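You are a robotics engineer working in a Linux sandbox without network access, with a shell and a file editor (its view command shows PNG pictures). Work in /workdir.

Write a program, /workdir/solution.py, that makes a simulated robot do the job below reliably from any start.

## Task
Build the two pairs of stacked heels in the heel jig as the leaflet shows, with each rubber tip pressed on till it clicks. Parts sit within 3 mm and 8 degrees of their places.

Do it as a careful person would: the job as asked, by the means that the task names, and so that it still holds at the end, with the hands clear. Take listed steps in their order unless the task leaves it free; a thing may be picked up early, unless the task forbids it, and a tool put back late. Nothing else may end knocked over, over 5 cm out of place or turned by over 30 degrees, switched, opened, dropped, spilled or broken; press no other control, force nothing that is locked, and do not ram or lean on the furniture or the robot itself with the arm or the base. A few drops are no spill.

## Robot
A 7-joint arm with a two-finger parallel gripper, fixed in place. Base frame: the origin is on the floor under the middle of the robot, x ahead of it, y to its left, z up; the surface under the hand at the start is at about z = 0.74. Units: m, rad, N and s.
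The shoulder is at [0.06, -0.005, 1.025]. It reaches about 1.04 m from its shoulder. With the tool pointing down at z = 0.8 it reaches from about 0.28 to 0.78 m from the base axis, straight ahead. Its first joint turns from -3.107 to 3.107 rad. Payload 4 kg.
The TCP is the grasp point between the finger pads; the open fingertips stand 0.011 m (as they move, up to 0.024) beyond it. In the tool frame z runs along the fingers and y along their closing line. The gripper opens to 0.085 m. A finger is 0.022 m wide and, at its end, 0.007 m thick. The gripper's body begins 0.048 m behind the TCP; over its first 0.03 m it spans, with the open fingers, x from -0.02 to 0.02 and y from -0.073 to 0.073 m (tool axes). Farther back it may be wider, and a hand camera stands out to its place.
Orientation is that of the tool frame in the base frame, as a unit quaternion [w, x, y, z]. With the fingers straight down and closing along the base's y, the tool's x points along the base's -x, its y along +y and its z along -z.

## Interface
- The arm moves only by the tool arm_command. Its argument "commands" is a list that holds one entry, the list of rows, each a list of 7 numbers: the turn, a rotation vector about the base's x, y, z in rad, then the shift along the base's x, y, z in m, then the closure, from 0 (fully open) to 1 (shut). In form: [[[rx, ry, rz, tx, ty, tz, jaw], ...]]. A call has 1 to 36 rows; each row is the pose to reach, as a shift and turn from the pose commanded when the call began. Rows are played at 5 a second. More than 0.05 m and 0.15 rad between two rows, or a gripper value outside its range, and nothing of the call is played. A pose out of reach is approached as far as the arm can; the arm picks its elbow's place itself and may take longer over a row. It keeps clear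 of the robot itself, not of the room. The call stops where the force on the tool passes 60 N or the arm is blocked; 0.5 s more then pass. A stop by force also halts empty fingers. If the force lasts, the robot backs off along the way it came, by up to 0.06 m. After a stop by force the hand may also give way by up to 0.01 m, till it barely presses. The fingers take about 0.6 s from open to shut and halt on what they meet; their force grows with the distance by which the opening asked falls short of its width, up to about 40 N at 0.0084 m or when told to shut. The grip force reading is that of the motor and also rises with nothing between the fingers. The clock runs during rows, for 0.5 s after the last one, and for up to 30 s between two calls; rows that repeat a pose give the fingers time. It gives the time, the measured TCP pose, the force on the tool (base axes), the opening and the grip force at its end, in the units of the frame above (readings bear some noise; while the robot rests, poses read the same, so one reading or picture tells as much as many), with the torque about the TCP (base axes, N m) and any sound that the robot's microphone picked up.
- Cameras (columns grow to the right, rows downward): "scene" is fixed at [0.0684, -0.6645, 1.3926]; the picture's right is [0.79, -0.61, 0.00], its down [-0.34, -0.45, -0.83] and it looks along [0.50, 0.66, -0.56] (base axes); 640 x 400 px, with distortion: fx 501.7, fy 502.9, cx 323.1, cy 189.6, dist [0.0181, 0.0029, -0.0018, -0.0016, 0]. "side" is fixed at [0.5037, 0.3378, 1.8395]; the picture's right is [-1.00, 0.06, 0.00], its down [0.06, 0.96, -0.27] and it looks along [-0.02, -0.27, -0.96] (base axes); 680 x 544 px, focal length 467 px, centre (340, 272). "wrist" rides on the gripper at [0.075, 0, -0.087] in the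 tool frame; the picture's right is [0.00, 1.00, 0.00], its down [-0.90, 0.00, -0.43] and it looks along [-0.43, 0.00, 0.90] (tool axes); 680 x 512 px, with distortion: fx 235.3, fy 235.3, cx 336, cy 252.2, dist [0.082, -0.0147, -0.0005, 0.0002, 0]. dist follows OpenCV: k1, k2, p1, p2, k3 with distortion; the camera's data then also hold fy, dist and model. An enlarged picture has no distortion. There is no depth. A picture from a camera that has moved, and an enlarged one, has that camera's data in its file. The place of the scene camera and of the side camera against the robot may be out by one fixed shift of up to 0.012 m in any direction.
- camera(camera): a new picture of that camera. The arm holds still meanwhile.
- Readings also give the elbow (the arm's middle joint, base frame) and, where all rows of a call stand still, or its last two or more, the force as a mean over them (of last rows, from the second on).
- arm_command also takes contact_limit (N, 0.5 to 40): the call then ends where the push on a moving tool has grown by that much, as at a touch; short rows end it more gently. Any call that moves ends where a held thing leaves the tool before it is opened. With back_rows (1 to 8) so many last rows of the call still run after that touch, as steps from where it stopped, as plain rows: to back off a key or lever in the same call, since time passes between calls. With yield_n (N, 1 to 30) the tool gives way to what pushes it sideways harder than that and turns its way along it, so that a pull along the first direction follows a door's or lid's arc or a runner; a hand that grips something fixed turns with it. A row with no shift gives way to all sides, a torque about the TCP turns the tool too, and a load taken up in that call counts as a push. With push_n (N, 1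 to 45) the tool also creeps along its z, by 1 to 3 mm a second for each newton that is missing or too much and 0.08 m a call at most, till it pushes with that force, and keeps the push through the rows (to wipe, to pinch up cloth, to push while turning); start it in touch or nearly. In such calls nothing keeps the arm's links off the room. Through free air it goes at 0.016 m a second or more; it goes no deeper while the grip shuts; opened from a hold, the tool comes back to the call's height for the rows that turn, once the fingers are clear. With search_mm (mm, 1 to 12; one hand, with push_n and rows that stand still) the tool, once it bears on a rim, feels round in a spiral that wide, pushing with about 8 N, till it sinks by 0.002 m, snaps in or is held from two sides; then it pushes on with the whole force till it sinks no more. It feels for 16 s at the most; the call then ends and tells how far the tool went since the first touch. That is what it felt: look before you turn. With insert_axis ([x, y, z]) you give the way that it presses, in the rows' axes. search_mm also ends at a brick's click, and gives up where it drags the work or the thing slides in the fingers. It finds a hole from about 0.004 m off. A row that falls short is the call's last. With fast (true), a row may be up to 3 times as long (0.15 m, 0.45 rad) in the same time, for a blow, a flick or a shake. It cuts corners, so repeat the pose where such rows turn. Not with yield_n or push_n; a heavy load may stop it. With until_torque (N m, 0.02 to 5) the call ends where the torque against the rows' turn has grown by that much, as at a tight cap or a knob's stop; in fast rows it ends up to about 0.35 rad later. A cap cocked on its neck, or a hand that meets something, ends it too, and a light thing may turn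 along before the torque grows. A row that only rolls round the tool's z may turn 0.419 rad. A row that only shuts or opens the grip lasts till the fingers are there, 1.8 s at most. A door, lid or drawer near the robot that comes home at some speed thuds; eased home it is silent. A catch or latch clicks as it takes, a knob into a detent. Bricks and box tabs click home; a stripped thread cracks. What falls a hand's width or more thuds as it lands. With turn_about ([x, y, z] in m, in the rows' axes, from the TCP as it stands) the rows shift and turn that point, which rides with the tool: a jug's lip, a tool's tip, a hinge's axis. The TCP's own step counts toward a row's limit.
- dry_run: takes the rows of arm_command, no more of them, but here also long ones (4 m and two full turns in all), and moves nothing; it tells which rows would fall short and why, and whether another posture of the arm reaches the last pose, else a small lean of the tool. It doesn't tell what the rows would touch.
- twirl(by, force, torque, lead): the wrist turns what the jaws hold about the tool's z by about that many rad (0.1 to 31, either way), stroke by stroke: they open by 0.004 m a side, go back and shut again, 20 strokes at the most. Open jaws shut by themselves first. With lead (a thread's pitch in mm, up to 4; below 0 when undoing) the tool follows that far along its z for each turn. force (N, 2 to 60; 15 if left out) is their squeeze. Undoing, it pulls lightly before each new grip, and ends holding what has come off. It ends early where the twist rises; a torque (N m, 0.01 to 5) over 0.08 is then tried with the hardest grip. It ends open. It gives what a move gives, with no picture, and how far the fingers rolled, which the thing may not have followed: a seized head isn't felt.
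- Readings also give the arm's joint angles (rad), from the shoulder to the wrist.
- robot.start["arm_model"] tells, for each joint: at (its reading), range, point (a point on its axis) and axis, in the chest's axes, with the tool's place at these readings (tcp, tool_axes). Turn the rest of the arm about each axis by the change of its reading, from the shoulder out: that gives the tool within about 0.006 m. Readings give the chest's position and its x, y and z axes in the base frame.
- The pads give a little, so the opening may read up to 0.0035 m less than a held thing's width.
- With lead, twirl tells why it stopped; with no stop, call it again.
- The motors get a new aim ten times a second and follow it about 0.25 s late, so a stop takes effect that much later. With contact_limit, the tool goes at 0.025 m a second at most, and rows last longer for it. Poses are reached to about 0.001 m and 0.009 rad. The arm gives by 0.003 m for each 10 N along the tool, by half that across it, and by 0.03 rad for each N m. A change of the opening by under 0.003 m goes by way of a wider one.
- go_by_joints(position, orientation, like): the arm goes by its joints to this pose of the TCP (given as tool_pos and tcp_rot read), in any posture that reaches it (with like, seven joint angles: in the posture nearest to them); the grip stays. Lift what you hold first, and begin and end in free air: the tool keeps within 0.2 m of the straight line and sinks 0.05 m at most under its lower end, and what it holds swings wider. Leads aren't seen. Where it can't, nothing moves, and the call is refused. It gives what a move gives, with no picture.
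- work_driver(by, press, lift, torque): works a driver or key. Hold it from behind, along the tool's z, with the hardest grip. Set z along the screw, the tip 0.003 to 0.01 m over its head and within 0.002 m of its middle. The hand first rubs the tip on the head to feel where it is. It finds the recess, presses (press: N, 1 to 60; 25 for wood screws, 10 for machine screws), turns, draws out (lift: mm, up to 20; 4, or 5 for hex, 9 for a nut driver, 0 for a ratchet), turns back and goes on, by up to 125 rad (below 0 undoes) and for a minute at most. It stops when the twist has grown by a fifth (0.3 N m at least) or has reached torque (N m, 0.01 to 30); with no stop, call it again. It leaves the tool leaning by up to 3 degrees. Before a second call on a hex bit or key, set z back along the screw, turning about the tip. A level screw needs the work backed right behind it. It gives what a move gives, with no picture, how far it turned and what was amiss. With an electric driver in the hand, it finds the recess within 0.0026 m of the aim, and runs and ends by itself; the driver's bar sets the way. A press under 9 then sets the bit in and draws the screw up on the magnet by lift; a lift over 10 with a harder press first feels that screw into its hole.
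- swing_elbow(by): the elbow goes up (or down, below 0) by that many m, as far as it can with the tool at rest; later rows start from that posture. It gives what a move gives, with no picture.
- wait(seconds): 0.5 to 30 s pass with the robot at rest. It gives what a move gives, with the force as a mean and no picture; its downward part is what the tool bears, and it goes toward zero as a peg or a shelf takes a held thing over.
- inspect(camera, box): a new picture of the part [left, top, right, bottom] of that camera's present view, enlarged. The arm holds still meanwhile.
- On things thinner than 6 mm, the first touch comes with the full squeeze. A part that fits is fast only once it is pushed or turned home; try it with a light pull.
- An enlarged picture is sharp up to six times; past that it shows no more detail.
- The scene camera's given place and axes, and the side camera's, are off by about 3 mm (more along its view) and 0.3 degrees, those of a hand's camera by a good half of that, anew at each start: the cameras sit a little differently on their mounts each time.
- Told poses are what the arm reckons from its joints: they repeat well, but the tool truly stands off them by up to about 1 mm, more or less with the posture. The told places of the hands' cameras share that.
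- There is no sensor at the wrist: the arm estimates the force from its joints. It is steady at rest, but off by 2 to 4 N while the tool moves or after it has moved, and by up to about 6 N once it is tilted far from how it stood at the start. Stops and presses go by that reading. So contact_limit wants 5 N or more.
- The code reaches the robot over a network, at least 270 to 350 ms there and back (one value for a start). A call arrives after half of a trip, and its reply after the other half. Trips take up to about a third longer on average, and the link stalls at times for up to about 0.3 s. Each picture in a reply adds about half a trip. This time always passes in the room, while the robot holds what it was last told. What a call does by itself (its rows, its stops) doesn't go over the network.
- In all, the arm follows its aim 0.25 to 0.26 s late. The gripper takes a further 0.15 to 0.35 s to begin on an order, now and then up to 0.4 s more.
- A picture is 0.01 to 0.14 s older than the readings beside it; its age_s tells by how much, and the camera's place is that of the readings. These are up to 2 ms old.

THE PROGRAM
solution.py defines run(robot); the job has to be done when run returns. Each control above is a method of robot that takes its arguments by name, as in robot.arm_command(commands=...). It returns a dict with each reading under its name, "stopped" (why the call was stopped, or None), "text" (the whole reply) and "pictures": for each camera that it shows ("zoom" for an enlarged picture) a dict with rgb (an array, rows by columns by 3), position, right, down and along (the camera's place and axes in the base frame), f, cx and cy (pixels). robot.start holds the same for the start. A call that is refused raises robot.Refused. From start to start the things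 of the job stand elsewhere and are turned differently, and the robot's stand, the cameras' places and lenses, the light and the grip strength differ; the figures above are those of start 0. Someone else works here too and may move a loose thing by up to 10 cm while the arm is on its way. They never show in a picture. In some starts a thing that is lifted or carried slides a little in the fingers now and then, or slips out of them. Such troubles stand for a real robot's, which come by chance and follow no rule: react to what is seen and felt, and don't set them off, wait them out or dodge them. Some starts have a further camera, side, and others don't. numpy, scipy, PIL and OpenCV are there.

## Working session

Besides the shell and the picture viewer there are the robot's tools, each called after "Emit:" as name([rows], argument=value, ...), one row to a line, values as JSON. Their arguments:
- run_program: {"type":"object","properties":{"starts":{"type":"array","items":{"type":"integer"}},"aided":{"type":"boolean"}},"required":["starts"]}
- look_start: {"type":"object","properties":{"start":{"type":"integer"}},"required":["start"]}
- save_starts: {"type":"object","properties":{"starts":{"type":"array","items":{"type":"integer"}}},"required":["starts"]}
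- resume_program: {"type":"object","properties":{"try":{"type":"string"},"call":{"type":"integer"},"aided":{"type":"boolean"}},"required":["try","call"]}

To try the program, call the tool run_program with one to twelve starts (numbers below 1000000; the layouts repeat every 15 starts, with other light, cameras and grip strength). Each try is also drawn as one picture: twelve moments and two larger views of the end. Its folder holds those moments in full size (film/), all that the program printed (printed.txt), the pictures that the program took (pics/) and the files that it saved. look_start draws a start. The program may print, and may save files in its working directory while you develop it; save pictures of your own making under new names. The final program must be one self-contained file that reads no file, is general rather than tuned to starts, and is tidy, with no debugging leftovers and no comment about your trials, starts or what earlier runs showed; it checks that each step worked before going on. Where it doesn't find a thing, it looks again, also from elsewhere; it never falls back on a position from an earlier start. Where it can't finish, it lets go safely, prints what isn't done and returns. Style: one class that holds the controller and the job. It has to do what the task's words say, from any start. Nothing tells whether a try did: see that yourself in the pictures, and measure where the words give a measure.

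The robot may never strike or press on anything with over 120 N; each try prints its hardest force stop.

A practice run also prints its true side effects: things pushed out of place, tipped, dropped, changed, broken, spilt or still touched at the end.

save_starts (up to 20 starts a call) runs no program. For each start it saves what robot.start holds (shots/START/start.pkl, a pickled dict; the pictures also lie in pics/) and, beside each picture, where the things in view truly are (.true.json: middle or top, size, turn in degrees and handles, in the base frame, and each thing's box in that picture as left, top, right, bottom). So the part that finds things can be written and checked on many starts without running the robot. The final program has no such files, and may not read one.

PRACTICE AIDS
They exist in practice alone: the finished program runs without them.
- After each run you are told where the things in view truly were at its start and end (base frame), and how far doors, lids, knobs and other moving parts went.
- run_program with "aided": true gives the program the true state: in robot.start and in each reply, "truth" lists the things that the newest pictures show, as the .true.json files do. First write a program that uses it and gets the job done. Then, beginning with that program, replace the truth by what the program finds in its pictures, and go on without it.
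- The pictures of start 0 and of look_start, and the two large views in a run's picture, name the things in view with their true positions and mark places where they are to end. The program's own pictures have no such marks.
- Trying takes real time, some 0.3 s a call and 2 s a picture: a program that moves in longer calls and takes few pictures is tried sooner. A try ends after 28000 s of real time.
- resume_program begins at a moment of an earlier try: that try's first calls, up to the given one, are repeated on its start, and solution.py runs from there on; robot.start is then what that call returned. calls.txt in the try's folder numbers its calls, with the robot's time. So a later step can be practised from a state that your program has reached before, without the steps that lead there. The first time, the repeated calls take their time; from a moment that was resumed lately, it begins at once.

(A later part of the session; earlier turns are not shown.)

```bash
cd /workdir && sed -n 800,1150p src/main.py; cat src/dev.py
```

```text
    def best_fallen(self, views, colour, spots):
        """The part of this colour, in any attitude and not known before, that suits the views best. Or None."""
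        known = sum(self.stacks, self.loose)
        guesses = [fallen_part(views, FORMS[colour], spot, tilt, self.jig.origin[2], self.random)
                   for spot in spots for tilt in np.radians([0, 0, 60, 120, 180])]
        guesses += [self.seat(pocket) for pocket in self.waiting()]
        parts = [judged(views, changed(guess, form=FORMS[colour], colour=colour)) for guess in guesses]
        parts = [part for part in parts if part.merit > 0.25
                 and all(np.linalg.norm(centre(part) - centre(other)) > 0.006 for other in known)]
        return max(parts, key=lambda part: part.merit + 0.02 * part.axes[2, 2], default=None)

    def look_round(self, point, colour, width):
        """Pictures of a point from above and from both sides, with maps of where they show this colour."""
        twins = [part for part in sum(self.stacks, self.loose) if alike(part.colour, colour)]
        views = filter(None, (self.look_at(point, width, side, 0.3) for side in (1, 0, -1)))
        return [painted(without(view, [placed(self.leaflet, SHEET_BODY)]), colour, self.table_points(), twins)
                for view in views]

    def find_fallen(self, colour, point):
        """Looks round a point for a part that may lie anyhow, first widely and then closely."""
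        point = np.r_[point[:2], self.jig.origin[2]]
        views = self.look_round(point, colour, 0.5)
        part = len(views) > 1 and self.best_fallen(views, colour, painted_spots(views, point, 0.2))
        if part:
            close = self.look_round(centre(part), colour, 0.2)
            part = len(close) > 1 and self.best_fallen(close, colour, [centre(part)] * 2)
        if part:
            self.take_in(part)
        for view in views:
            self.scan(view)

    def take_in(self, part):
        """Lists a part that was found. One that has dropped right into its place stays there."""
        for pocket in self.waiting():
            if same(part, self.seat(pocket), 0.003) and (part.form is not TIP or self.clicked):
                self.stacks[pocket].append(self.seat(pocket))
                return
        if self.lies_flat(part):
            part = changed(part, axes=spin(heading(part.axes)), origin=np.r_[part.origin[:2], self.jig.origin[2]])
        self.loose.append(part)

    def seek(self):
        """Looks for a part where it was last known, and failing that over the whole table."""
        lost, self.lost = self.lost, None
        if lost and not lost.fell:
            view = self.look_at(lost.origin)
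            if view:
                self.scan(view)
        if lost and (lost.fell or lost.colour in self.missing()):
            self.find_fallen(lost.colour, lost.origin)
        if not lost:
            self.survey(shift=self.random.uniform(-0.1, 0.1))
            for x in (0, 0.35, -0.35):
                for colour in self.missing()[:1]:
                    self.find_fallen(colour, placed(self.jig, np.array([x, -0.05, 0])))
            if self.missing():
                self.setbacks += 3
                raise RuntimeError(f"a {self.missing()[0]} part was not found")

    # ------------------------------------------------------------ picking up

    def grasp(self, part, angle, tilt, margin):
        """A grasp on the part's wall, with the camera side turned by angle from its x, then tilted from its top.

        At angles of 0 and pi a pad lies on the flat. The fingers open by margin on each side.
        """
        form, turned = part.form, spin(angle)
        axes = turned @ DOWNWARD @ turn([0, tilt, 0])
        sideways = abs(np.cos(tilt)) < 0.45
        height = form.height / 2 if sideways else form.grip if np.cos(tilt) > 0 else form.height - form.grip
        outline = (form.foot + (form.top - form.foot) * min(height, form.grip) / form.height) @ turned
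        low, high = outline[:, 1].min(), outline[:, 1].max()
        along = np.mean([outline[abs(outline[:, 1] - side) < 0.7 * MM, 0].mean() for side in (low, high)])
        tip = np.array([0, 0, finger_reach(high - low) - 0.006 * sideways])
        if not sideways:
            slope = np.arctan(np.tan(tilt)) + 1e-6
            along -= np.clip(0.005 / np.tan(2 * slope), -0.011, 0.011) * np.sign(np.cos(tilt))
            tip[0] = -np.copysign(0.011, slope)
        origin = turned @ [along, (low + high) / 2, height] - axes @ tip
        pose = tool_pose(part.axes @ axes, placed(part, origin), self.bearing(part.origin))
        above = pose + RISE * (body(part)[:3 * len(form.foot), 2].max() - placed(tool_frame(pose), tip)[2] + 0.008)
        return Record(part=part, angle=angle, tilt=tilt, margin=margin, pose=pose, above=above, width=high - low,
                      opening=high - low + 2 * margin,
                      hover=above - np.r_[part.axes @ axes[:, 2], 0, 0, 0] * (0.036 if form is CORE else 0.025))

    def grasp_room(self, grasp, obstacles):
        """How much room there is for the hand on its way to the grasp and up from it."""
        if not (self.reachable(grasp.pose, 0.025) and self.reachable(grasp.pose + RISE * 0.09, 0.015)
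                and self.reachable(grasp.hover, 0.015)):
            return 0
        sink = finger_reach(grasp.width) - finger_reach(grasp.opening)
        poses = [grasp.pose + RISE * h for h in (-sink, 0.015, 0.035, 0.06, 0.1)] + [grasp.hover]
        return self.clearance(poses, grasp.opening, obstacles)

    def grasps(self, part, for_fitting):
        """Clear grasps, best first. For fitting they are upright and across flat and round."""
        obstacles, options = self.obstacles(leave_out=part), []
        angles, tilts = np.arange(24) * np.pi / 12, np.radians([0, 10, 20, 28, 35, 42, 49])
        if for_fitting:
            angles, tilts = [0, np.pi], [0]
        elif not self.lies_flat(part):
            tilts = np.radians(span(175, 12.5))
        for angle, tilt, margin in grid(angles, tilts, [0.008, 0.0045]):
            grasp = self.grasp(part, angle, tilt, margin)
            upright = abs(grasp.pose[4]) < 0.55 and LEAN_LIMITS[0] < grasp.pose[5] < 1.0
            room = self.grasp_room(grasp, obstacles) if upright else 0
            if room > 0.002:
                grasp.cost = (1.5 * abs(tilt) + 0.5 * np.hypot(*grasp.pose[4:]) + 2 * max(LEAN_LIMITS[0] - tilt, 0)
                              + 0.6 * abs(np.sin(2 * angle)) ** 0.5 + 0.2 * abs(np.cos(angle))
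                              + 0.1 * abs(grasp.pose[3] - self.bearing(grasp.pose)) + 0.3 * (margin < 0.008)
                              + 100 * max(0.006 - room, 0) + 0.2 * self.setbacks * self.random.random())
                options.append(grasp)
        return sorted(options, key=lambda grasp: grasp.cost)

    def best_grasp(self, parts, for_fitting):
        """A grasp that the hand can get to, for the first of these parts that has one."""
        for part in parts:
            for grasp in self.grasps(part, for_fitting)[:8]:
                if self.route(grasp.hover, grasp.opening):
                    return grasp
        return None

    def confirm(self, part):
        """The part as a close look shows it, which has to be where it is expected."""
        view = self.picture(centre(part), 0.21)
        if self.lies_flat(part):
            seen = self.scan(view)
        else:
            seen = [settle([view], part, [0.001] * 3 + [0.03] * 3)]
        seen = [other for other in seen if same(other, part) and other.score > 0.3]
        self.loose = [other for other in self.loose if not same(other, part)] + seen[-1:]
        if not seen:
            self.lost = changed(part, fell=not self.lies_flat(part))
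            raise RuntimeError(f"the {name(part)} is not where it was")
        return seen[-1]

    def pick(self, grasp):
        self.travel(grasp.hover, grasp.opening)
        part = self.confirm(grasp.part)
        grasp = self.grasp(part, grasp.angle, grasp.tilt, grasp.margin)
        if self.grasp_room(grasp, self.obstacles(leave_out=part)) < 0.001:
            raise RuntimeError(f"there is no room beside the {name(part)}")
        self.loose = [other for other in self.loose if other is not part]
        self.lost = changed(part, fell=True)
        self.move(grasp.above)
        self.feel(grasp.pose, 7)
        if self.pose[2] - grasp.pose[2] > 0.003:
            raise RuntimeError("the fingers met something on the way down")
        self.set_opening(0)
        if abs(self.opening - grasp.width) > 0.005:
            self.set_opening(grasp.opening)
            raise RuntimeError(f"the fingers did not close on the {name(part)}")
        origin = local(self.tool, part.origin)
        origin[1] = local(tool_frame(grasp.pose), part.origin)[1]
        self.held = changed(part, axes=self.tool.axes.T @ part.axes, origin=origin, width=self.opening)
        self.lost, self.clicked = None, False

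    def check_hold(self, view):
        """Measures how the part now sits between the fingers."""
        part = self.in_hand(self.pose)
        places = centre(part) + grid(span(0.014, 0.001), [0], span(0.008, 0.002)) @ self.tool.axes.T
        attitudes = turn(np.outer(span(0.6, 0.05), self.tool.axes[:, 1])) @ part.axes
        kept, slid = (settle([view], start, [0.003, 0.001, 0.001, 0.01, 0.05, 0.03], (1.5, 1, 1, 0.7))
                      for start in (part, search(view, view.soft, part.form, places, attitudes)))
        part = slid if slid.share > kept.share + 0.05 else kept
        if part.share < 0.4:
            raise RuntimeError(f"the {name(self.held)} does not sit in the fingers as it should")
        self.held = changed(self.held, axes=self.tool.axes.T @ part.axes, origin=local(self.tool, part.origin))

    # ------------------------------------------------------------ putting down

    def release(self, rise):
        """Opens the fingers and draws the hand up. The part counts as lost till it is seen again."""
        self.lost, self.held = changed(self.in_hand(self.pose), fell=True), None
        self.set_opening(self.opening + 0.016)
        self.move(self.pose + RISE * rise)

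    def resting_poses(self):
        """Tool poses that bring the held part to a free spot where it is easy to take again.

        One that lay upside down cannot be brought level; it is let go just over the table, to tip onto its underside.
        """
        obstacles, spots = self.obstacles(), self.table_points()
        low = obstacles[obstacles[:, 2] < self.jig.origin[2] + 0.02, :2]
        room = np.array([np.linalg.norm(low - spot[:2], axis=1).min() for spot in spots])
        room = np.minimum(room, local(self.jig, spots)[:, 1] - self.front - 0.01)
        tilt = np.arctan2(self.held.axes[0, 2], -self.held.axes[2, 2])
        for lean in np.clip(tilt, *LEAN_LIMITS) * np.array([1, 0.85, 0.7, 0.4, 0]):
            gap = 0.02 * (abs(tilt - lean) > 0.9)
            cost = (np.linalg.norm(spots - self.pose[:3], axis=1) + 10 * np.maximum(0.06 + 2 * gap - room, 0)
                    + 0.02 * self.setbacks * self.random.random(len(spots)))
            for spot in spots[[i for i in cost.argsort() if room[i] > 0.036]]:
                if not self.reachable(np.r_[spot + 0.11 * UP, self.bearing(spot), 0, 0]):
                    continue
                for swing in (0, 0.6, -0.6, 1.2, -1.2, 1.8, -1.8):
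                    pose = np.r_[0, 0, 0, self.bearing(spot) + swing, 0, lean]
                    part = self.in_hand(pose)
                    pose[:3] = spot - np.r_[centre(part)[:2], body(part)[:, 2].min() - gap]
                    flat = changed(part, axes=spin(heading(part.axes)), origin=spot)
                    if (self.reachable(pose) and self.clearance([pose], self.opening + 0.016, obstacles) > 0.004
                            and self.grasps(flat, True)):
                        yield pose

    def set_aside(self):
        """Puts the held part down on the table."""
        poses = (pose for pose in islice(self.resting_poses(), 40) if self.route(pose + RISE * 0.02, self.opening))
        pose = next(poses, None)
        if pose is None:
            raise RuntimeError("there is no free spot on the table")
        self.travel(pose + RISE * 0.02)
        self.feel(pose - RISE * 0.004, 5)
        part = self.in_hand(pose)
        self.release(0.04)
        if self.lies_flat(part):
            self.take_in(part)
            self.lost = None

    def waiting(self):
        """The pockets that still lack their part of the present step."""
        step = min(map(len, self.stacks))
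        return [pocket for pocket, stack in enumerate(self.stacks) if len(stack) == step < len(STEPS)]

    def seat(self, pocket):
        """The next part of this pocket, at its place."""
        colour = STEPS[len(self.stacks[pocket])][pocket]
        height = sum(part.form.height for part in self.stacks[pocket])
        return Record(form=FORMS[colour], colour=colour, axes=self.jig.axes,
                      origin=placed(self.jig, POCKETS[pocket] + height * UP))

    def carrying_pose(self, place):
        """The tool pose that has the held part at place."""
        axes = place.axes @ self.held.axes.T
        return tool_pose(axes, place.origin - axes @ self.held.origin, self.bearing(place.origin))

    def insert(self, seat, entry, force):
        """Lines the held part up by a picture and lowers it from the entry height; tells whether it went home."""
        view = self.picture(placed(self.tool, np.array([0.03, 0, 0.025])), 0.17)
        self.check_hold(view.whole)
        view = without(view, map(body, sum(self.stacks, [self.in_hand(self.pose)])))
        x, _ = fit_rims([view], np.r_[self.jig.origin, heading(self.jig.axes), self.mount],
                        [0.001, 0.001] + [0] * 8, (2, 1, 1))
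        goal = self.carrying_pose(changed(seat, origin=seat.origin + x[:3] - self.jig.origin))
        self.move(goal + RISE * (entry + 0.007))
        self.move(goal + RISE * (entry + 0.002))
        self.feel(goal - RISE * 0.005, force)
        if self.clicked or abs(self.pose[2] - goal[2]) < 0.003:
            return True
        self.move(self.pose + RISE * (goal[2] + entry + 0.012 - self.pose[2]))
        return False

    def fit(self, pocket):
        """Sets the held part into its pocket or over the pins; a tip is then pressed till it clicks."""
        seat = self.seat(pocket)
        entry = 0.007 if seat.form is CORE else 0.067 - (seat.origin[2] - self.jig.origin[2])
        self.travel(self.carrying_pose(seat) + RISE * (entry + 0.012))
        if not any(self.insert(seat, entry, force) for force in (9, 11, 13)):
            raise RuntimeError(f"the {name(seat)} does not go into its place")
        for force in (16, 24, 35):
            if seat.form is TIP and not self.clicked:
                self.feel(self.pose - RISE * 0.03, force)
        if seat.form is TIP and not self.clicked:
            raise RuntimeError("the tip did not click")
        self.release(0.06)
        if not self.seated(self.picture(centre(seat), 0.2), seat):
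            raise RuntimeError(f"the {name(seat)} is not seen in its place")
        self.stacks[pocket].append(seat)
        self.lost, self.setbacks = None, 0

    @staticmethod
    def seated(view, part):
        """Whether the picture shows the part at its place in the jig."""
        seen = settle([view], part, [0.002, 0.002, 0, 0, 0, 0.05])
        return seen.score > 0.42 and same(seen, part, 0.0025)

    # ------------------------------------------------------------ the job

    def handle_part(self):
        """Fits one part of the present step, or first moves one that lies badly or is in the way."""
        seats = {pocket: self.seat(pocket) for pocket in self.waiting()}
        strays = [part for part in self.loose if not self.lies_flat(part)]
        wanted = [part for part in self.loose if part.colour in [seat.colour for seat in seats.values()]]
        wanted.sort(key=lambda part: np.linalg.norm(part.origin - self.jig.origin))
        grasp = None if strays else self.best_grasp(wanted, True)
        if grasp:
            self.pick(grasp)
            self.fit(min((pocket for pocket in seats if seats[pocket].colour == grasp.part.colour),
                         key=lambda pocket: np.linalg.norm(seats[pocket].origin - grasp.part.origin)))
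            return
        wanted = strays or wanted
        beside = [part for part in self.loose if 0 < np.linalg.norm(part.origin - wanted[0].origin) < 0.1]
        grasp = self.best_grasp(wanted + beside, False)
        if not grasp:
            raise RuntimeError(f"the {name(wanted[0])} cannot be grasped")
        self.pick(grasp)
        self.set_aside()
        self.setbacks += 1

    def back_off(self):
        """Draws an empty hand up and opens it."""
        if not self.held:
            self.play(trace([self.pose, self.pose + RISE * max(self.jig.origin[2] + 0.125 - self.pose[2], 0)], 0.02))
            self.set_opening(FULL_OPENING)

    def work(self):
        """Goes through the leaflet's steps, looking for parts and putting them right whenever something is amiss."""
        while self.waiting() and self.setbacks < MOST_SETBACKS:
            try:
                if self.held:
                    self.set_aside()
                elif self.lost or (self.missing() and all(map(self.lies_flat, self.loose))):
                    self.seek()
                else:
                    self.handle_part()
            except (RuntimeError, self.robot.Refused) as error:
                print("Setback:", error)
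                self.setbacks += 1
                self.back_off()

    def let_go(self):
        """Lowers what is still held till it rests on something, and lets go of it."""
        if self.held:
            self.feel(self.pose + RISE * (self.jig.origin[2] - body(self.in_hand(self.pose))[:, 2].min()), 6)
            self.release(0.06)

    def report(self):
        """Takes a last look at the jig, from well above it, and prints what is not done."""
        view = self.look_at(self.jig.origin, 0.42)
        for number, stack in enumerate(self.stacks, 1):
            if view and stack and not self.seated(view, stack[-1]):
                print(f"Not sure: the {name(stack[-1])} of heel {number} is no longer seen in its place.")
            lacking = [f"{step[number - 1]} {FORMS[step[number - 1]].name}" for step in STEPS[len(stack):]]
            if lacking:
                print(f"Not done: heel {number} from the left lacks its {', '.join(lacking)}.")
        if not self.waiting():
            print("All four heels are built, and each tip has clicked.")

    def build(self):
        try:
            self.find_jig()
            self.calibrate()
            self.survey()
            self.work()
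            self.let_go()
            self.report()
        except (RuntimeError, self.robot.Refused) as error:
            print(f"Stopped with {sum(map(len, self.stacks))} of {len(sum(STEPS, ()))} parts fitted:", error)


def run(robot):
    HeelBuilder(robot).build()


# ======== development tail ========
import pickle, time, traceback, functools
DROPS = 0.0
_log = open('log.txt', 'w')
np.set_printoptions(precision=4, suppress=True, linewidth=200)
def say(*a):
    _log.write(' '.join(map(str, a)) + '\n'); _log.flush()
_print = print
_said = []
def print(*a):
    say('PRINT', *a); _said.append(' '.join(map(str, a)))
_pics = []
class _Spy:
    def __init__(s, robot):
        s.r = robot; s.start = robot.start; s.Refused = robot.Refused; s.n = 0; s.t = 0; s.job = None; s.args = None
        s.rng = np.random.default_rng(int(robot.start['pictures']['wrist']['rgb'].sum())); s.armed = False; s.drops = 0
    def drop(s, kw):
        j = s.job; rows = kw['commands'][0]
        P = np.array([j.tool.origin + r[3:6] for r in rows]); x, y, z = local(j.jig, P).T
        others = np.array([p.origin[:2] for p in j.loose] + [[0, 0]])
        w = 0.15 + 4 * ((abs(x) < 0.21) & (y > -0.07)) + 2 * (np.linalg.norm(P[:, None, :2] - others, axis=2).min(1) < 0.04)
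        w[:3] = 0
        if len(rows) < 5 or (len(rows) == 23 and s.rng.random() < 0.6): return None
        i = max(s.rng.choice(len(rows), p=w / w.sum()) - 1, 1)
        rows = [r[:6] + [1.0 if k < i else 0.1] for k, r in enumerate((rows + [rows[-1]] * 3)[:i + 3])]
        r = s.r.arm_command(commands=[rows]); s.armed = False; s.drops += 1
        say('DROP', name(j.held), 'near', P[min(i + 1, len(P) - 1)], 'jig frame', local(j.jig, P[min(i + 1, len(P) - 1)]))
        r = s.r.arm_command(commands=[[[0, 0, 0, 0, 0, 0.01, 0.1]] * 2]); r['stopped'] = 'the held thing left the tool (simulated)'
        return r
    def __getattr__(s, name):
        def call(**kw):
            r = s.drop(kw) if s.armed and name == 'arm_command' and s.job.held and len(kw) == 1 else None
            r = r or getattr(s.r, name)(**kw); s.n += 1
            s.t = r.get('clock', s.t)
            if name == 'inspect':
                pic = dict(r['pictures']['zoom']); pic['rgb'] = cv2.imencode('.jpg', pic['rgb'], [cv2.IMWRITE_JPEG_QUALITY, 97])[1]
                j = s.job
                _pics.append(dict(n=s.n, pic=pic, truth=r.get('truth'), args=s.args, where=[f.name for f in traceback.extract_stack() if f.name not in ('g', 'call', 'picture', '<genexpr>')][-4:],
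                                  state=pickle.dumps({k: _plain(v) for k, v in vars(j).items() if k != 'robot'})))
                say(f'#{s.n} t={s.t:.1f} picture {len(_pics)-1}')
            elif 'tool_pos' in r:
                c = kw.get('commands')
                say(f'#{s.n} t={s.t:.1f}', name, (len(c[0]), np.round(c[0][-1], 4).tolist()) if c else '', {k: v for k, v in kw.items() if k != 'commands' and c}, 'p', r['tool_pos'], 'F', r['force'],
                    'w', r['grip_width'], r['grip_force'], 'q', np.round(r['joint angles'], 2).tolist(), ('HEARD ' + str(r['heard'])) if r.get('heard') else '', ('STOP ' + r['stopped']) if r['stopped'] else '')
            return r
        return call
def _plain(v):
    if isinstance(v, Record):
        if hasattr(v, 'foot'): return 'FORM:' + [k for k, f in dict(CORE=CORE, LOWER=LOWER, UPPER=UPPER, TIP=TIP).items() if f is v][0]
        return Record(**{k: _plain(x) for k, x in vars(v).items() if k not in ('image', 'sharp', 'soft', 'free')})
    if isinstance(v, list): return [_plain(x) for x in v]
    return v
def _short(v):
    if isinstance(v, Record):
        if hasattr(v, 'part'): return f'grasp[{_short(v.part)} ang {np.degrees(v.angle):.0f} tilt {np.degrees(v.tilt):.0f} m {v.margin} w {v.width:.4f} pose {v.pose}]'
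        if hasattr(v, 'origin'):
            return f"[{getattr(v, 'colour', '')} {v.origin} yaw {np.degrees(heading(v.axes)):.1f} z {v.axes[:, 2].round(3)} sc {getattr(v, 'score', 0):.2f} sh {getattr(v, 'share', 0):.2f} me {getattr(v, 'merit', 0):.2f}]"
        return 'rec'
    if isinstance(v, list): return f'list{len(v)}'
    return str(v).replace('\n', '')
def _wrap(name, after=None, before=None):
    if not hasattr(HeelBuilder, name): return
    f = getattr(HeelBuilder, name)
    def g(self, *a, **k):
        if before: before(self, *a)
        else: say('>>', name, *map(_short, a))
        t = time.process_time()
        r = f(self, *a, **k)
        if after: say('<<', name, f'cpu {time.process_time() - t:.1f}', after(self, r))
        return r
    setattr(HeelBuilder, name, g)
_wrap('picture', None, lambda s, *a: setattr(s.robot, 'args', a))
_wrap('fit', None, lambda s, *a: setattr(s.robot, 'armed', s.setbacks < 2 and s.robot.rng.random() < DROPS))
_wrap('insert', None, lambda s, *a: setattr(s.robot, 'armed', False))
_wrap('find_jig', lambda s, r: (_short(s.jig), _short(s.leaflet)))
_wrap('calibrate', lambda s, r: (_short(s.jig), s.mount * 1000))
_wrap('survey', lambda s, r: f'front {s.front} wall {s.wall} n {len(s.loose)}\n   ' + '\n   '.join(map(_short, s.loose)))
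_wrap('scan', lambda s, r: (len(s.loose), s.missing()))
_wrap('pick', lambda s, r: _short(s.held))
_wrap('check_hold', lambda s, r: _short(s.held))
for _n in ('fit', 'set_aside', 'seek', 'find_fallen', 'best_fallen', 'take_in', 'confirm', 'back_off'): _wrap(_n, lambda s, r: _short(r))
_work = HeelBuilder.work
def _mischief(j):
    rng = j.robot.rng
    for kind in ('lift', 'tip', 'core'):
        try:
            parts = sorted([p for p in j.loose if p.form.name == kind], key=lambda p: abs(np.hypot(*p.origin[:2]) - 0.55))
            for p in parts:
                obs = j.obstacles(p)
                G = [j.grasp(p, a, np.radians(49 if kind == 'core' else -42), 0.008) for a in np.arange(4) * np.pi / 2]
                G = [g for g in G if j.grasp_room(g, obs) > 0.004 and j.route(g.hover, g.opening)]
                if G: break
            else: continue
            say('MISCHIEF', kind); j.pick(G[0])
            h = j.held; c = centre(h); a = h.axes @ turn([0, np.pi, 0]) if kind != 'core' else turn([0, np.radians(100), 0]) @ h.axes
            j.held = changed(h, axes=a, origin=c - a @ h.form.centre)
            j.set_aside(); j.lost = changed(j.lost or j.loose.pop(), fell=True); j.back_off(); j.seek()
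            while not all(map(j.lies_flat, j.loose)) and j.setbacks < 6:
                j.handle_part()
                if j.lost: j.back_off(); j.seek()
            j.setbacks = 0
        except RuntimeError as e:
            print('mischief', e); j.back_off(); break
    _work(j)
if DROPS < 0: HeelBuilder.work = _mischief
_fr = fit_rims
def fit_rims(views, start, spread, reaches):
    x, share = _fr(views, start, spread, reaches); say('   rims', (x - start)[:4] * 1000, round(share, 2)); return x, share
def run(robot):
    spy = _Spy(robot)
    job = spy.job = HeelBuilder(spy)
    try:
        job.build()
    except Exception:
        say(traceback.format_exc()); _print('CRASH', traceback.format_exc()[-70:])
    finally:
        say('END t', spy.t, 'calls', spy.n)
        _print('stacks', [len(s) for s in job.stacks], 'drops', spy.drops, 'said', len(_said), _said[-1][:50] if _said else '')
        pickle.dump(_pics, open('pics.pkl', 'wb'))
```

Emit:
run_program(starts=[4,10,14,1,3,8,11,6], aided=true)

```text
start 4: the program ran to its end; ended at 562 s after 255 calls; force stops 0; side effects: none; picture: runs/011_start4/film.png
truly, at the start (base frame, m): red heel core middle [0.706, 0.222, 0.767], turned -159.0 degrees; cream heel lift middle [0.647, 0.335, 0.744], turned 126.0 degrees; brown heel lift middle [0.386, -0.161, 0.744], turned -44.0 degrees; red heel core middle [0.676, -0.363, 0.767], turned -111.0 degrees; cream heel lift middle [0.465, -0.251, 0.744], turned -100.0 degrees; brown heel lift middle [0.444, -0.013, 0.744], turned 7.0 degrees; black heel core middle [0.55, -0.352, 0.767], turned -78.0 degrees; orange heel lift middle [0.614, 0.201, 0.744], turned -151.0 degrees; grey heel lift middle [0.551, -0.459, 0.744], turned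 -46.0 degrees; black heel core middle [0.496, 0.247, 0.767], turned 32.0 degrees; orange heel lift middle [0.449, -0.334, 0.744], turned 3.0 degrees; grey heel lift middle [0.549, 0.406, 0.744], turned 88.0 degrees; rubber heel tip middle [0.441, 0.161, 0.744], turned 84.0 degrees; rubber heel tip middle [0.595, -0.264, 0.744], turned -64.0 degrees; rubber heel tip middle [0.481, -0.113, 0.744], turned 53.0 degrees; rubber heel tip middle [0.47, 0.089, 0.744], turned -38.0 degrees
truly, at the end (base frame, m): red heel core middle [0.58, 0.086, 0.779], turned -90.0 degrees; cream heel lift middle [0.647, 0.335, 0.744], turned 126.0 degrees; brown heel lift middle [0.386, -0.161, 0.744], turned -44.0 degrees; red heel core middle [0.58, 0.003, 0.779], turned -90.0 degrees; cream heel lift middle [0.497, 0.003, 0.744], turned -90.0 degrees; brown heel lift middle [0.444, -0.013, 0.744], turned 7.0 degrees; black heel core middle [0.58, -0.166, 0.779], turned -90.0 degrees; orange heel lift middle [0.581, -0.082, 0.788], turned -90.0 degrees; grey heel lift middle [0.551, -0.459, 0.744], turned -46.0 degrees; black heel core middle [0.58, -0.082, 0.779], turned -90.0 degrees; orange heel lift middle [0.499, -0.172, 0.744], turned -77.0 degrees; rubber heel tip middle [0.441, 0.161, 0.744], turned 84.0 degrees; rubber heel tip middle [0.595, -0.264, 0.744], turned -64.0 degrees; rubber heel tip middle [0.481, -0.113, 0.744], turned 53.0 degrees; rubber heel tip middle [0.47, 0.089, 0.744], turned -38.0 degrees; leaflet middle [0.713, -0.078, 0.887], turned -93.0 degrees
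stacks [1, 1, 2, 1] drops 1 said 13 Stopped with 5 of 16 parts fitted: the arm fell sh

start 10: the program ran to its end; ended at 390 s after 175 calls; force stops 0; side effects: none; picture: runs/011_start10/film.png
truly, at the start (base frame, m): red heel core middle [0.63, 0.346, 0.767], turned 81.0 degrees; cream heel lift middle [0.782, 0.31, 0.744], turned -105.0 degrees; brown heel lift middle [0.696, -0.399, 0.744], turned 128.0 degrees; red heel core middle [0.45, -0.195, 0.767], turned -9.0 degrees; cream heel lift middle [0.452, -0.306, 0.744], turned -64.0 degrees; brown heel lift middle [0.56, 0.163, 0.744], turned -175.0 degrees; black heel core middle [0.711, -0.25, 0.767], turned 5.0 degrees; orange heel lift middle [0.484, 0.163, 0.744], turned -114.0 degrees; grey heel lift middle [0.529, -0.113, 0.744], turned 39.0 degrees; black heel core middle [0.579, 0.242, 0.767], turned -160.0 degrees; orange heel lift middle [0.562, -0.32, 0.744], turned -49.0 degrees; grey heel lift middle [0.504, 0.345, 0.744], turned -21.0 degrees; rubber heel tip middle [0.542, 0.425, 0.744], turned 178.0 degrees; rubber heel tip middle [0.459, 0.074, 0.744], turned 30.0 degrees; rubber heel tip middle [0.473, 0.254, 0.744], turned 101.0 degrees; rubber heel tip middle [0.506, -0.024, 0.744], turned 22.0 degrees
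truly, at the end (base frame, m): red heel core middle [0.63, 0.346, 0.767], turned 81.0 degrees; cream heel lift middle [0.782, 0.31, 0.744], turned -105.0 degrees; brown heel lift middle [0.696, -0.399, 0.744], turned 128.0 degrees; red heel core middle [0.464, -0.032, 0.773], turned -70.0 degrees; cream heel lift middle [0.452, -0.306, 0.744], turned -64.0 degrees; brown heel lift middle [0.56, 0.163, 0.744], turned -175.0 degrees; black heel core middle [0.711, -0.25, 0.767], turned 5.0 degrees; orange heel lift middle [0.484, 0.163, 0.744], turned -114.0 degrees; grey heel lift middle [0.529, -0.113, 0.744], turned 39.0 degrees; black heel core middle [0.556, -0.031, 0.767], turned -99.0 degrees; orange heel lift middle [0.562, -0.32, 0.744], turned -49.0 degrees; grey heel lift middle [0.504, 0.345, 0.744], turned -21.0 degrees; rubber heel tip middle [0.542, 0.425, 0.744], turned 178.0 degrees; rubber heel tip middle [0.459, 0.074, 0.744], turned 30.0 degrees; rubber heel tip middle [0.473, 0.254, 0.744], turned 101.0 degrees; rubber heel tip middle [0.503, -0.024, 0.744], turned 19.0 degrees
stacks [0, 0, 0, 0] drops 1 said 16 Not done: heel 4 from the left lacks its black cor

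start 14: the program ran to its end; ended at 580 s after 241 calls; force stops 0; side effects: none; picture: runs/011_start14/film.png
truly, at the start (base frame, m): red heel core middle [0.43, 0.19, 0.767], turned 47.0 degrees; cream heel lift middle [0.496, 0.283, 0.744], turned 90.0 degrees; brown heel lift middle [0.615, -0.277, 0.744], turned -162.0 degrees; red heel core middle [0.476, -0.242, 0.767], turned 28.0 degrees; cream heel lift middle [0.43, -0.364, 0.744], turned 40.0 degrees; brown heel lift middle [0.523, 0.196, 0.744], turned -143.0 degrees; black heel core middle [0.518, -0.347, 0.767], turned 166.0 degrees; orange heel lift middle [0.466, 0.066, 0.744], turned 109.0 degrees; grey heel lift middle [0.396, -0.1, 0.744], turned 136.0 degrees; black heel core middle [0.427, 0.394, 0.767], turned -139.0 degrees; orange heel lift middle [0.72, -0.306, 0.744], turned -112.0 degrees; grey heel lift middle [0.623, 0.173, 0.744], turned -47.0 degrees; rubber heel tip middle [0.624, 0.282, 0.744], turned -88.0 degrees; rubber heel tip middle [0.477, -0.147, 0.744], turned 156.0 degrees; rubber heel tip middle [0.478, -0.036, 0.744], turned -11.0 degrees; rubber heel tip middle [0.396, -0.019, 0.744], turned -154.0 degrees
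truly, at the end (base frame, m): red heel core middle [0.58, 0.086, 0.779], turned -89.0 degrees; cream heel lift middle [0.496, 0.283, 0.744], turned 90.0 degrees; brown heel lift middle [0.615, -0.277, 0.744], turned -162.0 degrees; red heel core middle [0.581, 0.002, 0.779], turned -90.0 degrees; cream heel lift middle [0.43, -0.364, 0.744], turned 40.0 degrees; brown heel lift middle [0.523, 0.196, 0.744], turned -143.0 degrees; black heel core middle [0.518, -0.347, 0.767], turned 166.0 degrees; orange heel lift middle [0.466, 0.066, 0.744], turned 109.0 degrees; grey heel lift middle [0.396, -0.1, 0.744], turned 136.0 degrees; black heel core middle [0.427, 0.394, 0.767], turned -139.0 degrees; orange heel lift middle [0.72, -0.306, 0.744], turned -112.0 degrees; grey heel lift middle [0.623, 0.173, 0.744], turned -47.0 degrees; rubber heel tip middle [0.624, 0.282, 0.744], turned -88.0 degrees; rubber heel tip middle [0.477, -0.147, 0.744], turned 156.0 degrees; rubber heel tip middle [0.478, -0.036, 0.744], turned -11.0 degrees; rubber heel tip middle [0.396, -0.019, 0.744], turned -154.0 degrees
stacks [0, 1, 0, 0] drops 1 said 16 Not done: heel 4 from the left lacks its black cor

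start 1: the program ran to its end; ended at 799 s after 367 calls; force stops 0; side effects: none; picture: runs/011_start1/film.png
truly, at the start (base frame, m): red heel core middle [0.603, 0.311, 0.767], turned -84.0 degrees; cream heel lift middle [0.447, 0.27, 0.744], turned -136.0 degrees; brown heel lift middle [0.502, -0.162, 0.744], turned -2.0 degrees; red heel core middle [0.539, -0.247, 0.767], turned 87.0 degrees; cream heel lift middle [0.523, -0.382, 0.744], turned 180.0 degrees; brown heel lift middle [0.597, 0.398, 0.744], turned 55.0 degrees; black heel core middle [0.649, -0.256, 0.767], turned -55.0 degrees; orange heel lift middle [0.426, 0.473, 0.744], turned 162.0 degrees; grey heel lift middle [0.447, -0.32, 0.744], turned -5.0 degrees; black heel core middle [0.718, 0.403, 0.767], turned 131.0 degrees; orange heel lift middle [0.465, -0.074, 0.744], turned -73.0 degrees; grey heel lift middle [0.503, 0.351, 0.744], turned -89.0 degrees; rubber heel tip middle [0.519, 0.52, 0.744], turned -12.0 degrees; rubber heel tip middle [0.386, -0.07, 0.744], turned -51.0 degrees; rubber heel tip middle [0.436, 0.177, 0.744], turned -71.0 degrees; rubber heel tip middle [0.415, 0.01, 0.744], turned -124.0 degrees
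truly, at the end (base frame, m): red heel core middle [0.58, 0.186, 0.779], turned -90.0 degrees; cream heel lift middle [0.582, 0.186, 0.788], turned -89.0 degrees; brown heel lift middle [0.502, -0.162, 0.744], turned -2.0 degrees; red heel core middle [0.58, 0.102, 0.779], turned -90.0 degrees; cream heel lift middle [0.523, -0.382, 0.744], turned 180.0 degrees; brown heel lift middle [0.597, 0.398, 0.744], turned 55.0 degrees; black heel core middle [0.58, -0.066, 0.779], turned -89.0 degrees; orange heel lift middle [0.489, 0.042, 0.744], turned -56.0 degrees; grey heel lift middle [0.447, -0.32, 0.744], turned -5.0 degrees; black heel core middle [0.58, 0.018, 0.779], turned -90.0 degrees; orange heel lift middle [0.581, -0.14, 0.751], turned -63.0 degrees; grey heel lift middle [0.503, 0.351, 0.744], turned -89.0 degrees; rubber heel tip middle [0.519, 0.52, 0.744], turned -12.0 degrees; rubber heel tip middle [0.386, -0.07, 0.744], turned -51.0 degrees; rubber heel tip middle [0.436, 0.177, 0.744], turned -71.0 degrees; rubber heel tip middle [0.415, 0.01, 0.744], turned -124.0 degrees
stacks [2, 1, 1, 1] drops 2 said 24 Not done: heel 4 from the left lacks its orange li

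start 3: the program ran to its end; ended at 855 s after 382 calls; force stops 0; side effects: none; picture: runs/011_start3/film.png
truly, at the start (base frame, m): red heel core middle [0.641, 0.392, 0.767], turned -9.0 degrees; cream heel lift middle [0.546, 0.352, 0.744], turned 114.0 degrees; brown heel lift middle [0.428, 0.07, 0.744], turned 23.0 degrees; red heel core middle [0.542, -0.252, 0.767], turned 108.0 degrees; cream heel lift middle [0.437, -0.142, 0.744], turned 107.0 degrees; brown heel lift middle [0.4, 0.54, 0.744], turned -5.0 degrees; black heel core middle [0.664, -0.179, 0.767], turned 153.0 degrees; orange heel lift middle [0.454, 0.361, 0.744], turned 6.0 degrees; grey heel lift middle [0.378, -0.288, 0.744], turned 117.0 degrees; black heel core middle [0.555, 0.44, 0.767], turned -100.0 degrees; orange heel lift middle [0.359, -0.129, 0.744], turned -75.0 degrees; grey heel lift middle [0.483, 0.563, 0.744], turned 86.0 degrees; rubber heel tip middle [0.386, 0.175, 0.744], turned 31.0 degrees; rubber heel tip middle [0.416, -0.025, 0.744], turned -110.0 degrees; rubber heel tip middle [0.454, 0.451, 0.744], turned 38.0 degrees; rubber heel tip middle [0.571, -0.173, 0.744], turned -178.0 degrees
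truly, at the end (base frame, m): red heel core middle [0.53, 0.236, 0.779], turned -90.0 degrees; cream heel lift middle [0.531, 0.236, 0.788], turned -90.0 degrees; brown heel lift middle [0.532, 0.152, 0.797], turned -90.0 degrees; red heel core middle [0.53, 0.152, 0.779], turned -90.0 degrees; cream heel lift middle [0.532, 0.152, 0.788], turned -89.0 degrees; brown heel lift middle [0.532, 0.236, 0.797], turned -91.0 degrees; black heel core middle [0.53, -0.016, 0.779], turned -90.0 degrees; orange heel lift middle [0.532, 0.069, 0.788], turned -90.0 degrees; grey heel lift middle [0.531, -0.015, 0.797], turned -90.0 degrees; black heel core middle [0.53, 0.068, 0.779], turned -90.0 degrees; orange heel lift middle [0.532, -0.016, 0.788], turned -90.0 degrees; grey heel lift middle [0.532, 0.068, 0.797], turned -91.0 degrees; rubber heel tip middle [0.532, 0.152, 0.807], turned -90.0 degrees; rubber heel tip middle [0.532, -0.016, 0.807], turned -90.0 degrees; rubber heel tip middle [0.532, 0.236, 0.807], turned -90.0 degrees; rubber heel tip middle [0.533, 0.068, 0.807], turned -90.0 degrees
stacks [4, 4, 4, 4] drops 3 said 6 All four heels are built, and each tip has clicked

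start 8: the program ran to its end; ended at 785 s after 351 calls; force stops 0; side effects: none; picture: runs/011_start8/film.png
truly, at the start (base frame, m): red heel core middle [0.556, 0.169, 0.767], turned 90.0 degrees; cream heel lift middle [0.665, 0.32, 0.744], turned -50.0 degrees; brown heel lift middle [0.56, -0.387, 0.744], turned -1.0 degrees; red heel core middle [0.571, -0.481, 0.767], turned -32.0 degrees; cream heel lift middle [0.671, -0.46, 0.744], turned 4.0 degrees; brown heel lift middle [0.48, 0.151, 0.744], turned -82.0 degrees; black heel core middle [0.664, -0.332, 0.767], turned 27.0 degrees; orange heel lift middle [0.616, 0.24, 0.744], turned -11.0 degrees; grey heel lift middle [0.433, -0.355, 0.744], turned -176.0 degrees; black heel core middle [0.695, 0.221, 0.767], turned -21.0 degrees; orange heel lift middle [0.44, -0.283, 0.744], turned -96.0 degrees; grey heel lift middle [0.52, 0.273, 0.744], turned -132.0 degrees; rubber heel tip middle [0.445, 0.063, 0.744], turned -109.0 degrees; rubber heel tip middle [0.466, -0.498, 0.744], turned -124.0 degrees; rubber heel tip middle [0.415, -0.075, 0.744], turned 125.0 degrees; rubber heel tip middle [0.482, -0.147, 0.744], turned -171.0 degrees
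truly, at the end (base frame, m): red heel core middle [0.58, 0.036, 0.779], turned -90.0 degrees; cream heel lift middle [0.582, 0.036, 0.788], turned -90.0 degrees; brown heel lift middle [0.576, 0.105, 0.753], turned -46.0 degrees; red heel core middle [0.58, -0.048, 0.779], turned -90.0 degrees; cream heel lift middle [0.581, -0.048, 0.788], turned -90.0 degrees; brown heel lift middle [0.518, 0.059, 0.751], turned -108.0 degrees; black heel core middle [0.58, -0.215, 0.779], turned -90.0 degrees; orange heel lift middle [0.582, -0.132, 0.788], turned -90.0 degrees; grey heel lift middle [0.433, -0.355, 0.744], turned -176.0 degrees; black heel core middle [0.58, -0.132, 0.779], turned -90.0 degrees; orange heel lift middle [0.582, -0.216, 0.788], turned -90.0 degrees; grey heel lift middle [0.52, 0.273, 0.744], turned -132.0 degrees; rubber heel tip middle [0.445, 0.063, 0.744], turned -109.0 degrees; rubber heel tip middle [0.466, -0.498, 0.744], turned -124.0 degrees; rubber heel tip middle [0.415, -0.075, 0.744], turned 125.0 degrees; rubber heel tip middle [0.482, -0.147, 0.744], turned -171.0 degrees
stacks [2, 2, 2, 2] drops 2 said 14 Stopped with 8 of 16 parts fitted: the arm fell sh

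start 11: the program ran to its end; ended at 690 s after 331 calls; force stops 0; side effects: none; picture: runs/011_start11/film.png
truly, at the start (base frame, m): red heel core middle [0.654, 0.329, 0.767], turned 83.0 degrees; cream heel lift middle [0.555, 0.266, 0.744], turned -95.0 degrees; brown heel lift middle [0.528, -0.141, 0.744], turned 54.0 degrees; red heel core middle [0.736, -0.366, 0.767], turned -27.0 degrees; cream heel lift middle [0.633, -0.334, 0.744], turned 28.0 degrees; brown heel lift middle [0.619, 0.477, 0.744], turned -76.0 degrees; black heel core middle [0.634, -0.435, 0.767], turned -70.0 degrees; orange heel lift middle [0.493, 0.41, 0.744], turned 141.0 degrees; grey heel lift middle [0.793, -0.237, 0.744], turned 114.0 degrees; black heel core middle [0.572, 0.343, 0.767], turned 90.0 degrees; orange heel lift middle [0.514, -0.037, 0.744], turned 1.0 degrees; grey heel lift middle [0.765, 0.339, 0.744], turned 114.0 degrees; rubber heel tip middle [0.485, 0.222, 0.744], turned -113.0 degrees; rubber heel tip middle [0.502, -0.267, 0.744], turned -28.0 degrees; rubber heel tip middle [0.469, 0.11, 0.744], turned -30.0 degrees; rubber heel tip middle [0.589, -0.249, 0.744], turned -173.0 degrees
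truly, at the end (base frame, m): red heel core middle [0.63, 0.136, 0.779], turned -90.0 degrees; cream heel lift middle [0.632, 0.135, 0.788], turned -89.0 degrees; brown heel lift middle [0.632, 0.052, 0.797], turned -89.0 degrees; red heel core middle [0.63, 0.052, 0.779], turned -90.0 degrees; cream heel lift middle [0.631, 0.053, 0.788], turned -90.0 degrees; brown heel lift middle [0.632, 0.136, 0.797], turned -89.0 degrees; black heel core middle [0.63, -0.115, 0.779], turned -90.0 degrees; orange heel lift middle [0.632, -0.115, 0.788], turned -90.0 degrees; grey heel lift middle [0.632, -0.115, 0.797], turned -90.0 degrees; black heel core middle [0.63, -0.032, 0.779], turned -90.0 degrees; orange heel lift middle [0.632, -0.032, 0.788], turned -90.0 degrees; grey heel lift middle [0.632, -0.032, 0.797], turned -90.0 degrees; rubber heel tip middle [0.633, 0.053, 0.807], turned -90.0 degrees; rubber heel tip middle [0.633, -0.032, 0.807], turned -90.0 degrees; rubber heel tip middle [0.632, 0.136, 0.807], turned -90.0 degrees; rubber heel tip middle [0.633, -0.115, 0.807], turned -90.0 degrees
stacks [4, 4, 4, 4] drops 1 said 3 All four heels are built, and each tip has clicked

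start 6: the program ran to its end; ended at 560 s after 224 calls; force stops 0; side effects: none; picture: runs/011_start6/film.png
truly, at the start (base frame, m): red heel core middle [0.423, 0.126, 0.767], turned -131.0 degrees; cream heel lift middle [0.504, 0.362, 0.744], turned 80.0 degrees; brown heel lift middle [0.52, -0.44, 0.744], turned 139.0 degrees; red heel core middle [0.629, -0.4, 0.767], turned 160.0 degrees; cream heel lift middle [0.437, -0.38, 0.744], turned -119.0 degrees; brown heel lift middle [0.72, 0.276, 0.744], turned 175.0 degrees; black heel core middle [0.435, -0.504, 0.767], turned -20.0 degrees; orange heel lift middle [0.612, 0.278, 0.744], turned 32.0 degrees; grey heel lift middle [0.477, -0.205, 0.744], turned -154.0 degrees; black heel core middle [0.43, 0.34, 0.767], turned -2.0 degrees; orange heel lift middle [0.537, -0.291, 0.744], turned -117.0 degrees; grey heel lift middle [0.637, 0.393, 0.744], turned -78.0 degrees; rubber heel tip middle [0.515, 0.197, 0.744], turned -111.0 degrees; rubber heel tip middle [0.424, -0.12, 0.744], turned 101.0 degrees; rubber heel tip middle [0.409, 0.036, 0.744], turned 111.0 degrees; rubber heel tip middle [0.495, -0.11, 0.744], turned -1.0 degrees
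truly, at the end (base frame, m): red heel core middle [0.545, 0.087, 0.787], turned -84.0 degrees; cream heel lift middle [0.504, 0.362, 0.744], turned 80.0 degrees; brown heel lift middle [0.52, -0.44, 0.744], turned 139.0 degrees; red heel core middle [0.629, -0.4, 0.767], turned 160.0 degrees; cream heel lift middle [0.437, -0.38, 0.744], turned -119.0 degrees; brown heel lift middle [0.72, 0.276, 0.744], turned 175.0 degrees; black heel core middle [0.435, -0.504, 0.767], turned -20.0 degrees; orange heel lift middle [0.612, 0.278, 0.744], turned 32.0 degrees; grey heel lift middle [0.477, -0.205, 0.744], turned -154.0 degrees; black heel core middle [0.43, 0.34, 0.767], turned -2.0 degrees; orange heel lift middle [0.537, -0.291, 0.744], turned -117.0 degrees; grey heel lift middle [0.637, 0.393, 0.744], turned -78.0 degrees; rubber heel tip middle [0.515, 0.197, 0.744], turned -111.0 degrees; rubber heel tip middle [0.424, -0.12, 0.744], turned 101.0 degrees; rubber heel tip middle [0.409, 0.036, 0.744], turned 111.0 degrees; rubber heel tip middle [0.495, -0.11, 0.744], turned -1.0 degrees
stacks [0, 0, 0, 0] drops 1 said 16 Not done: heel 4 from the left lacks its black cor
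```

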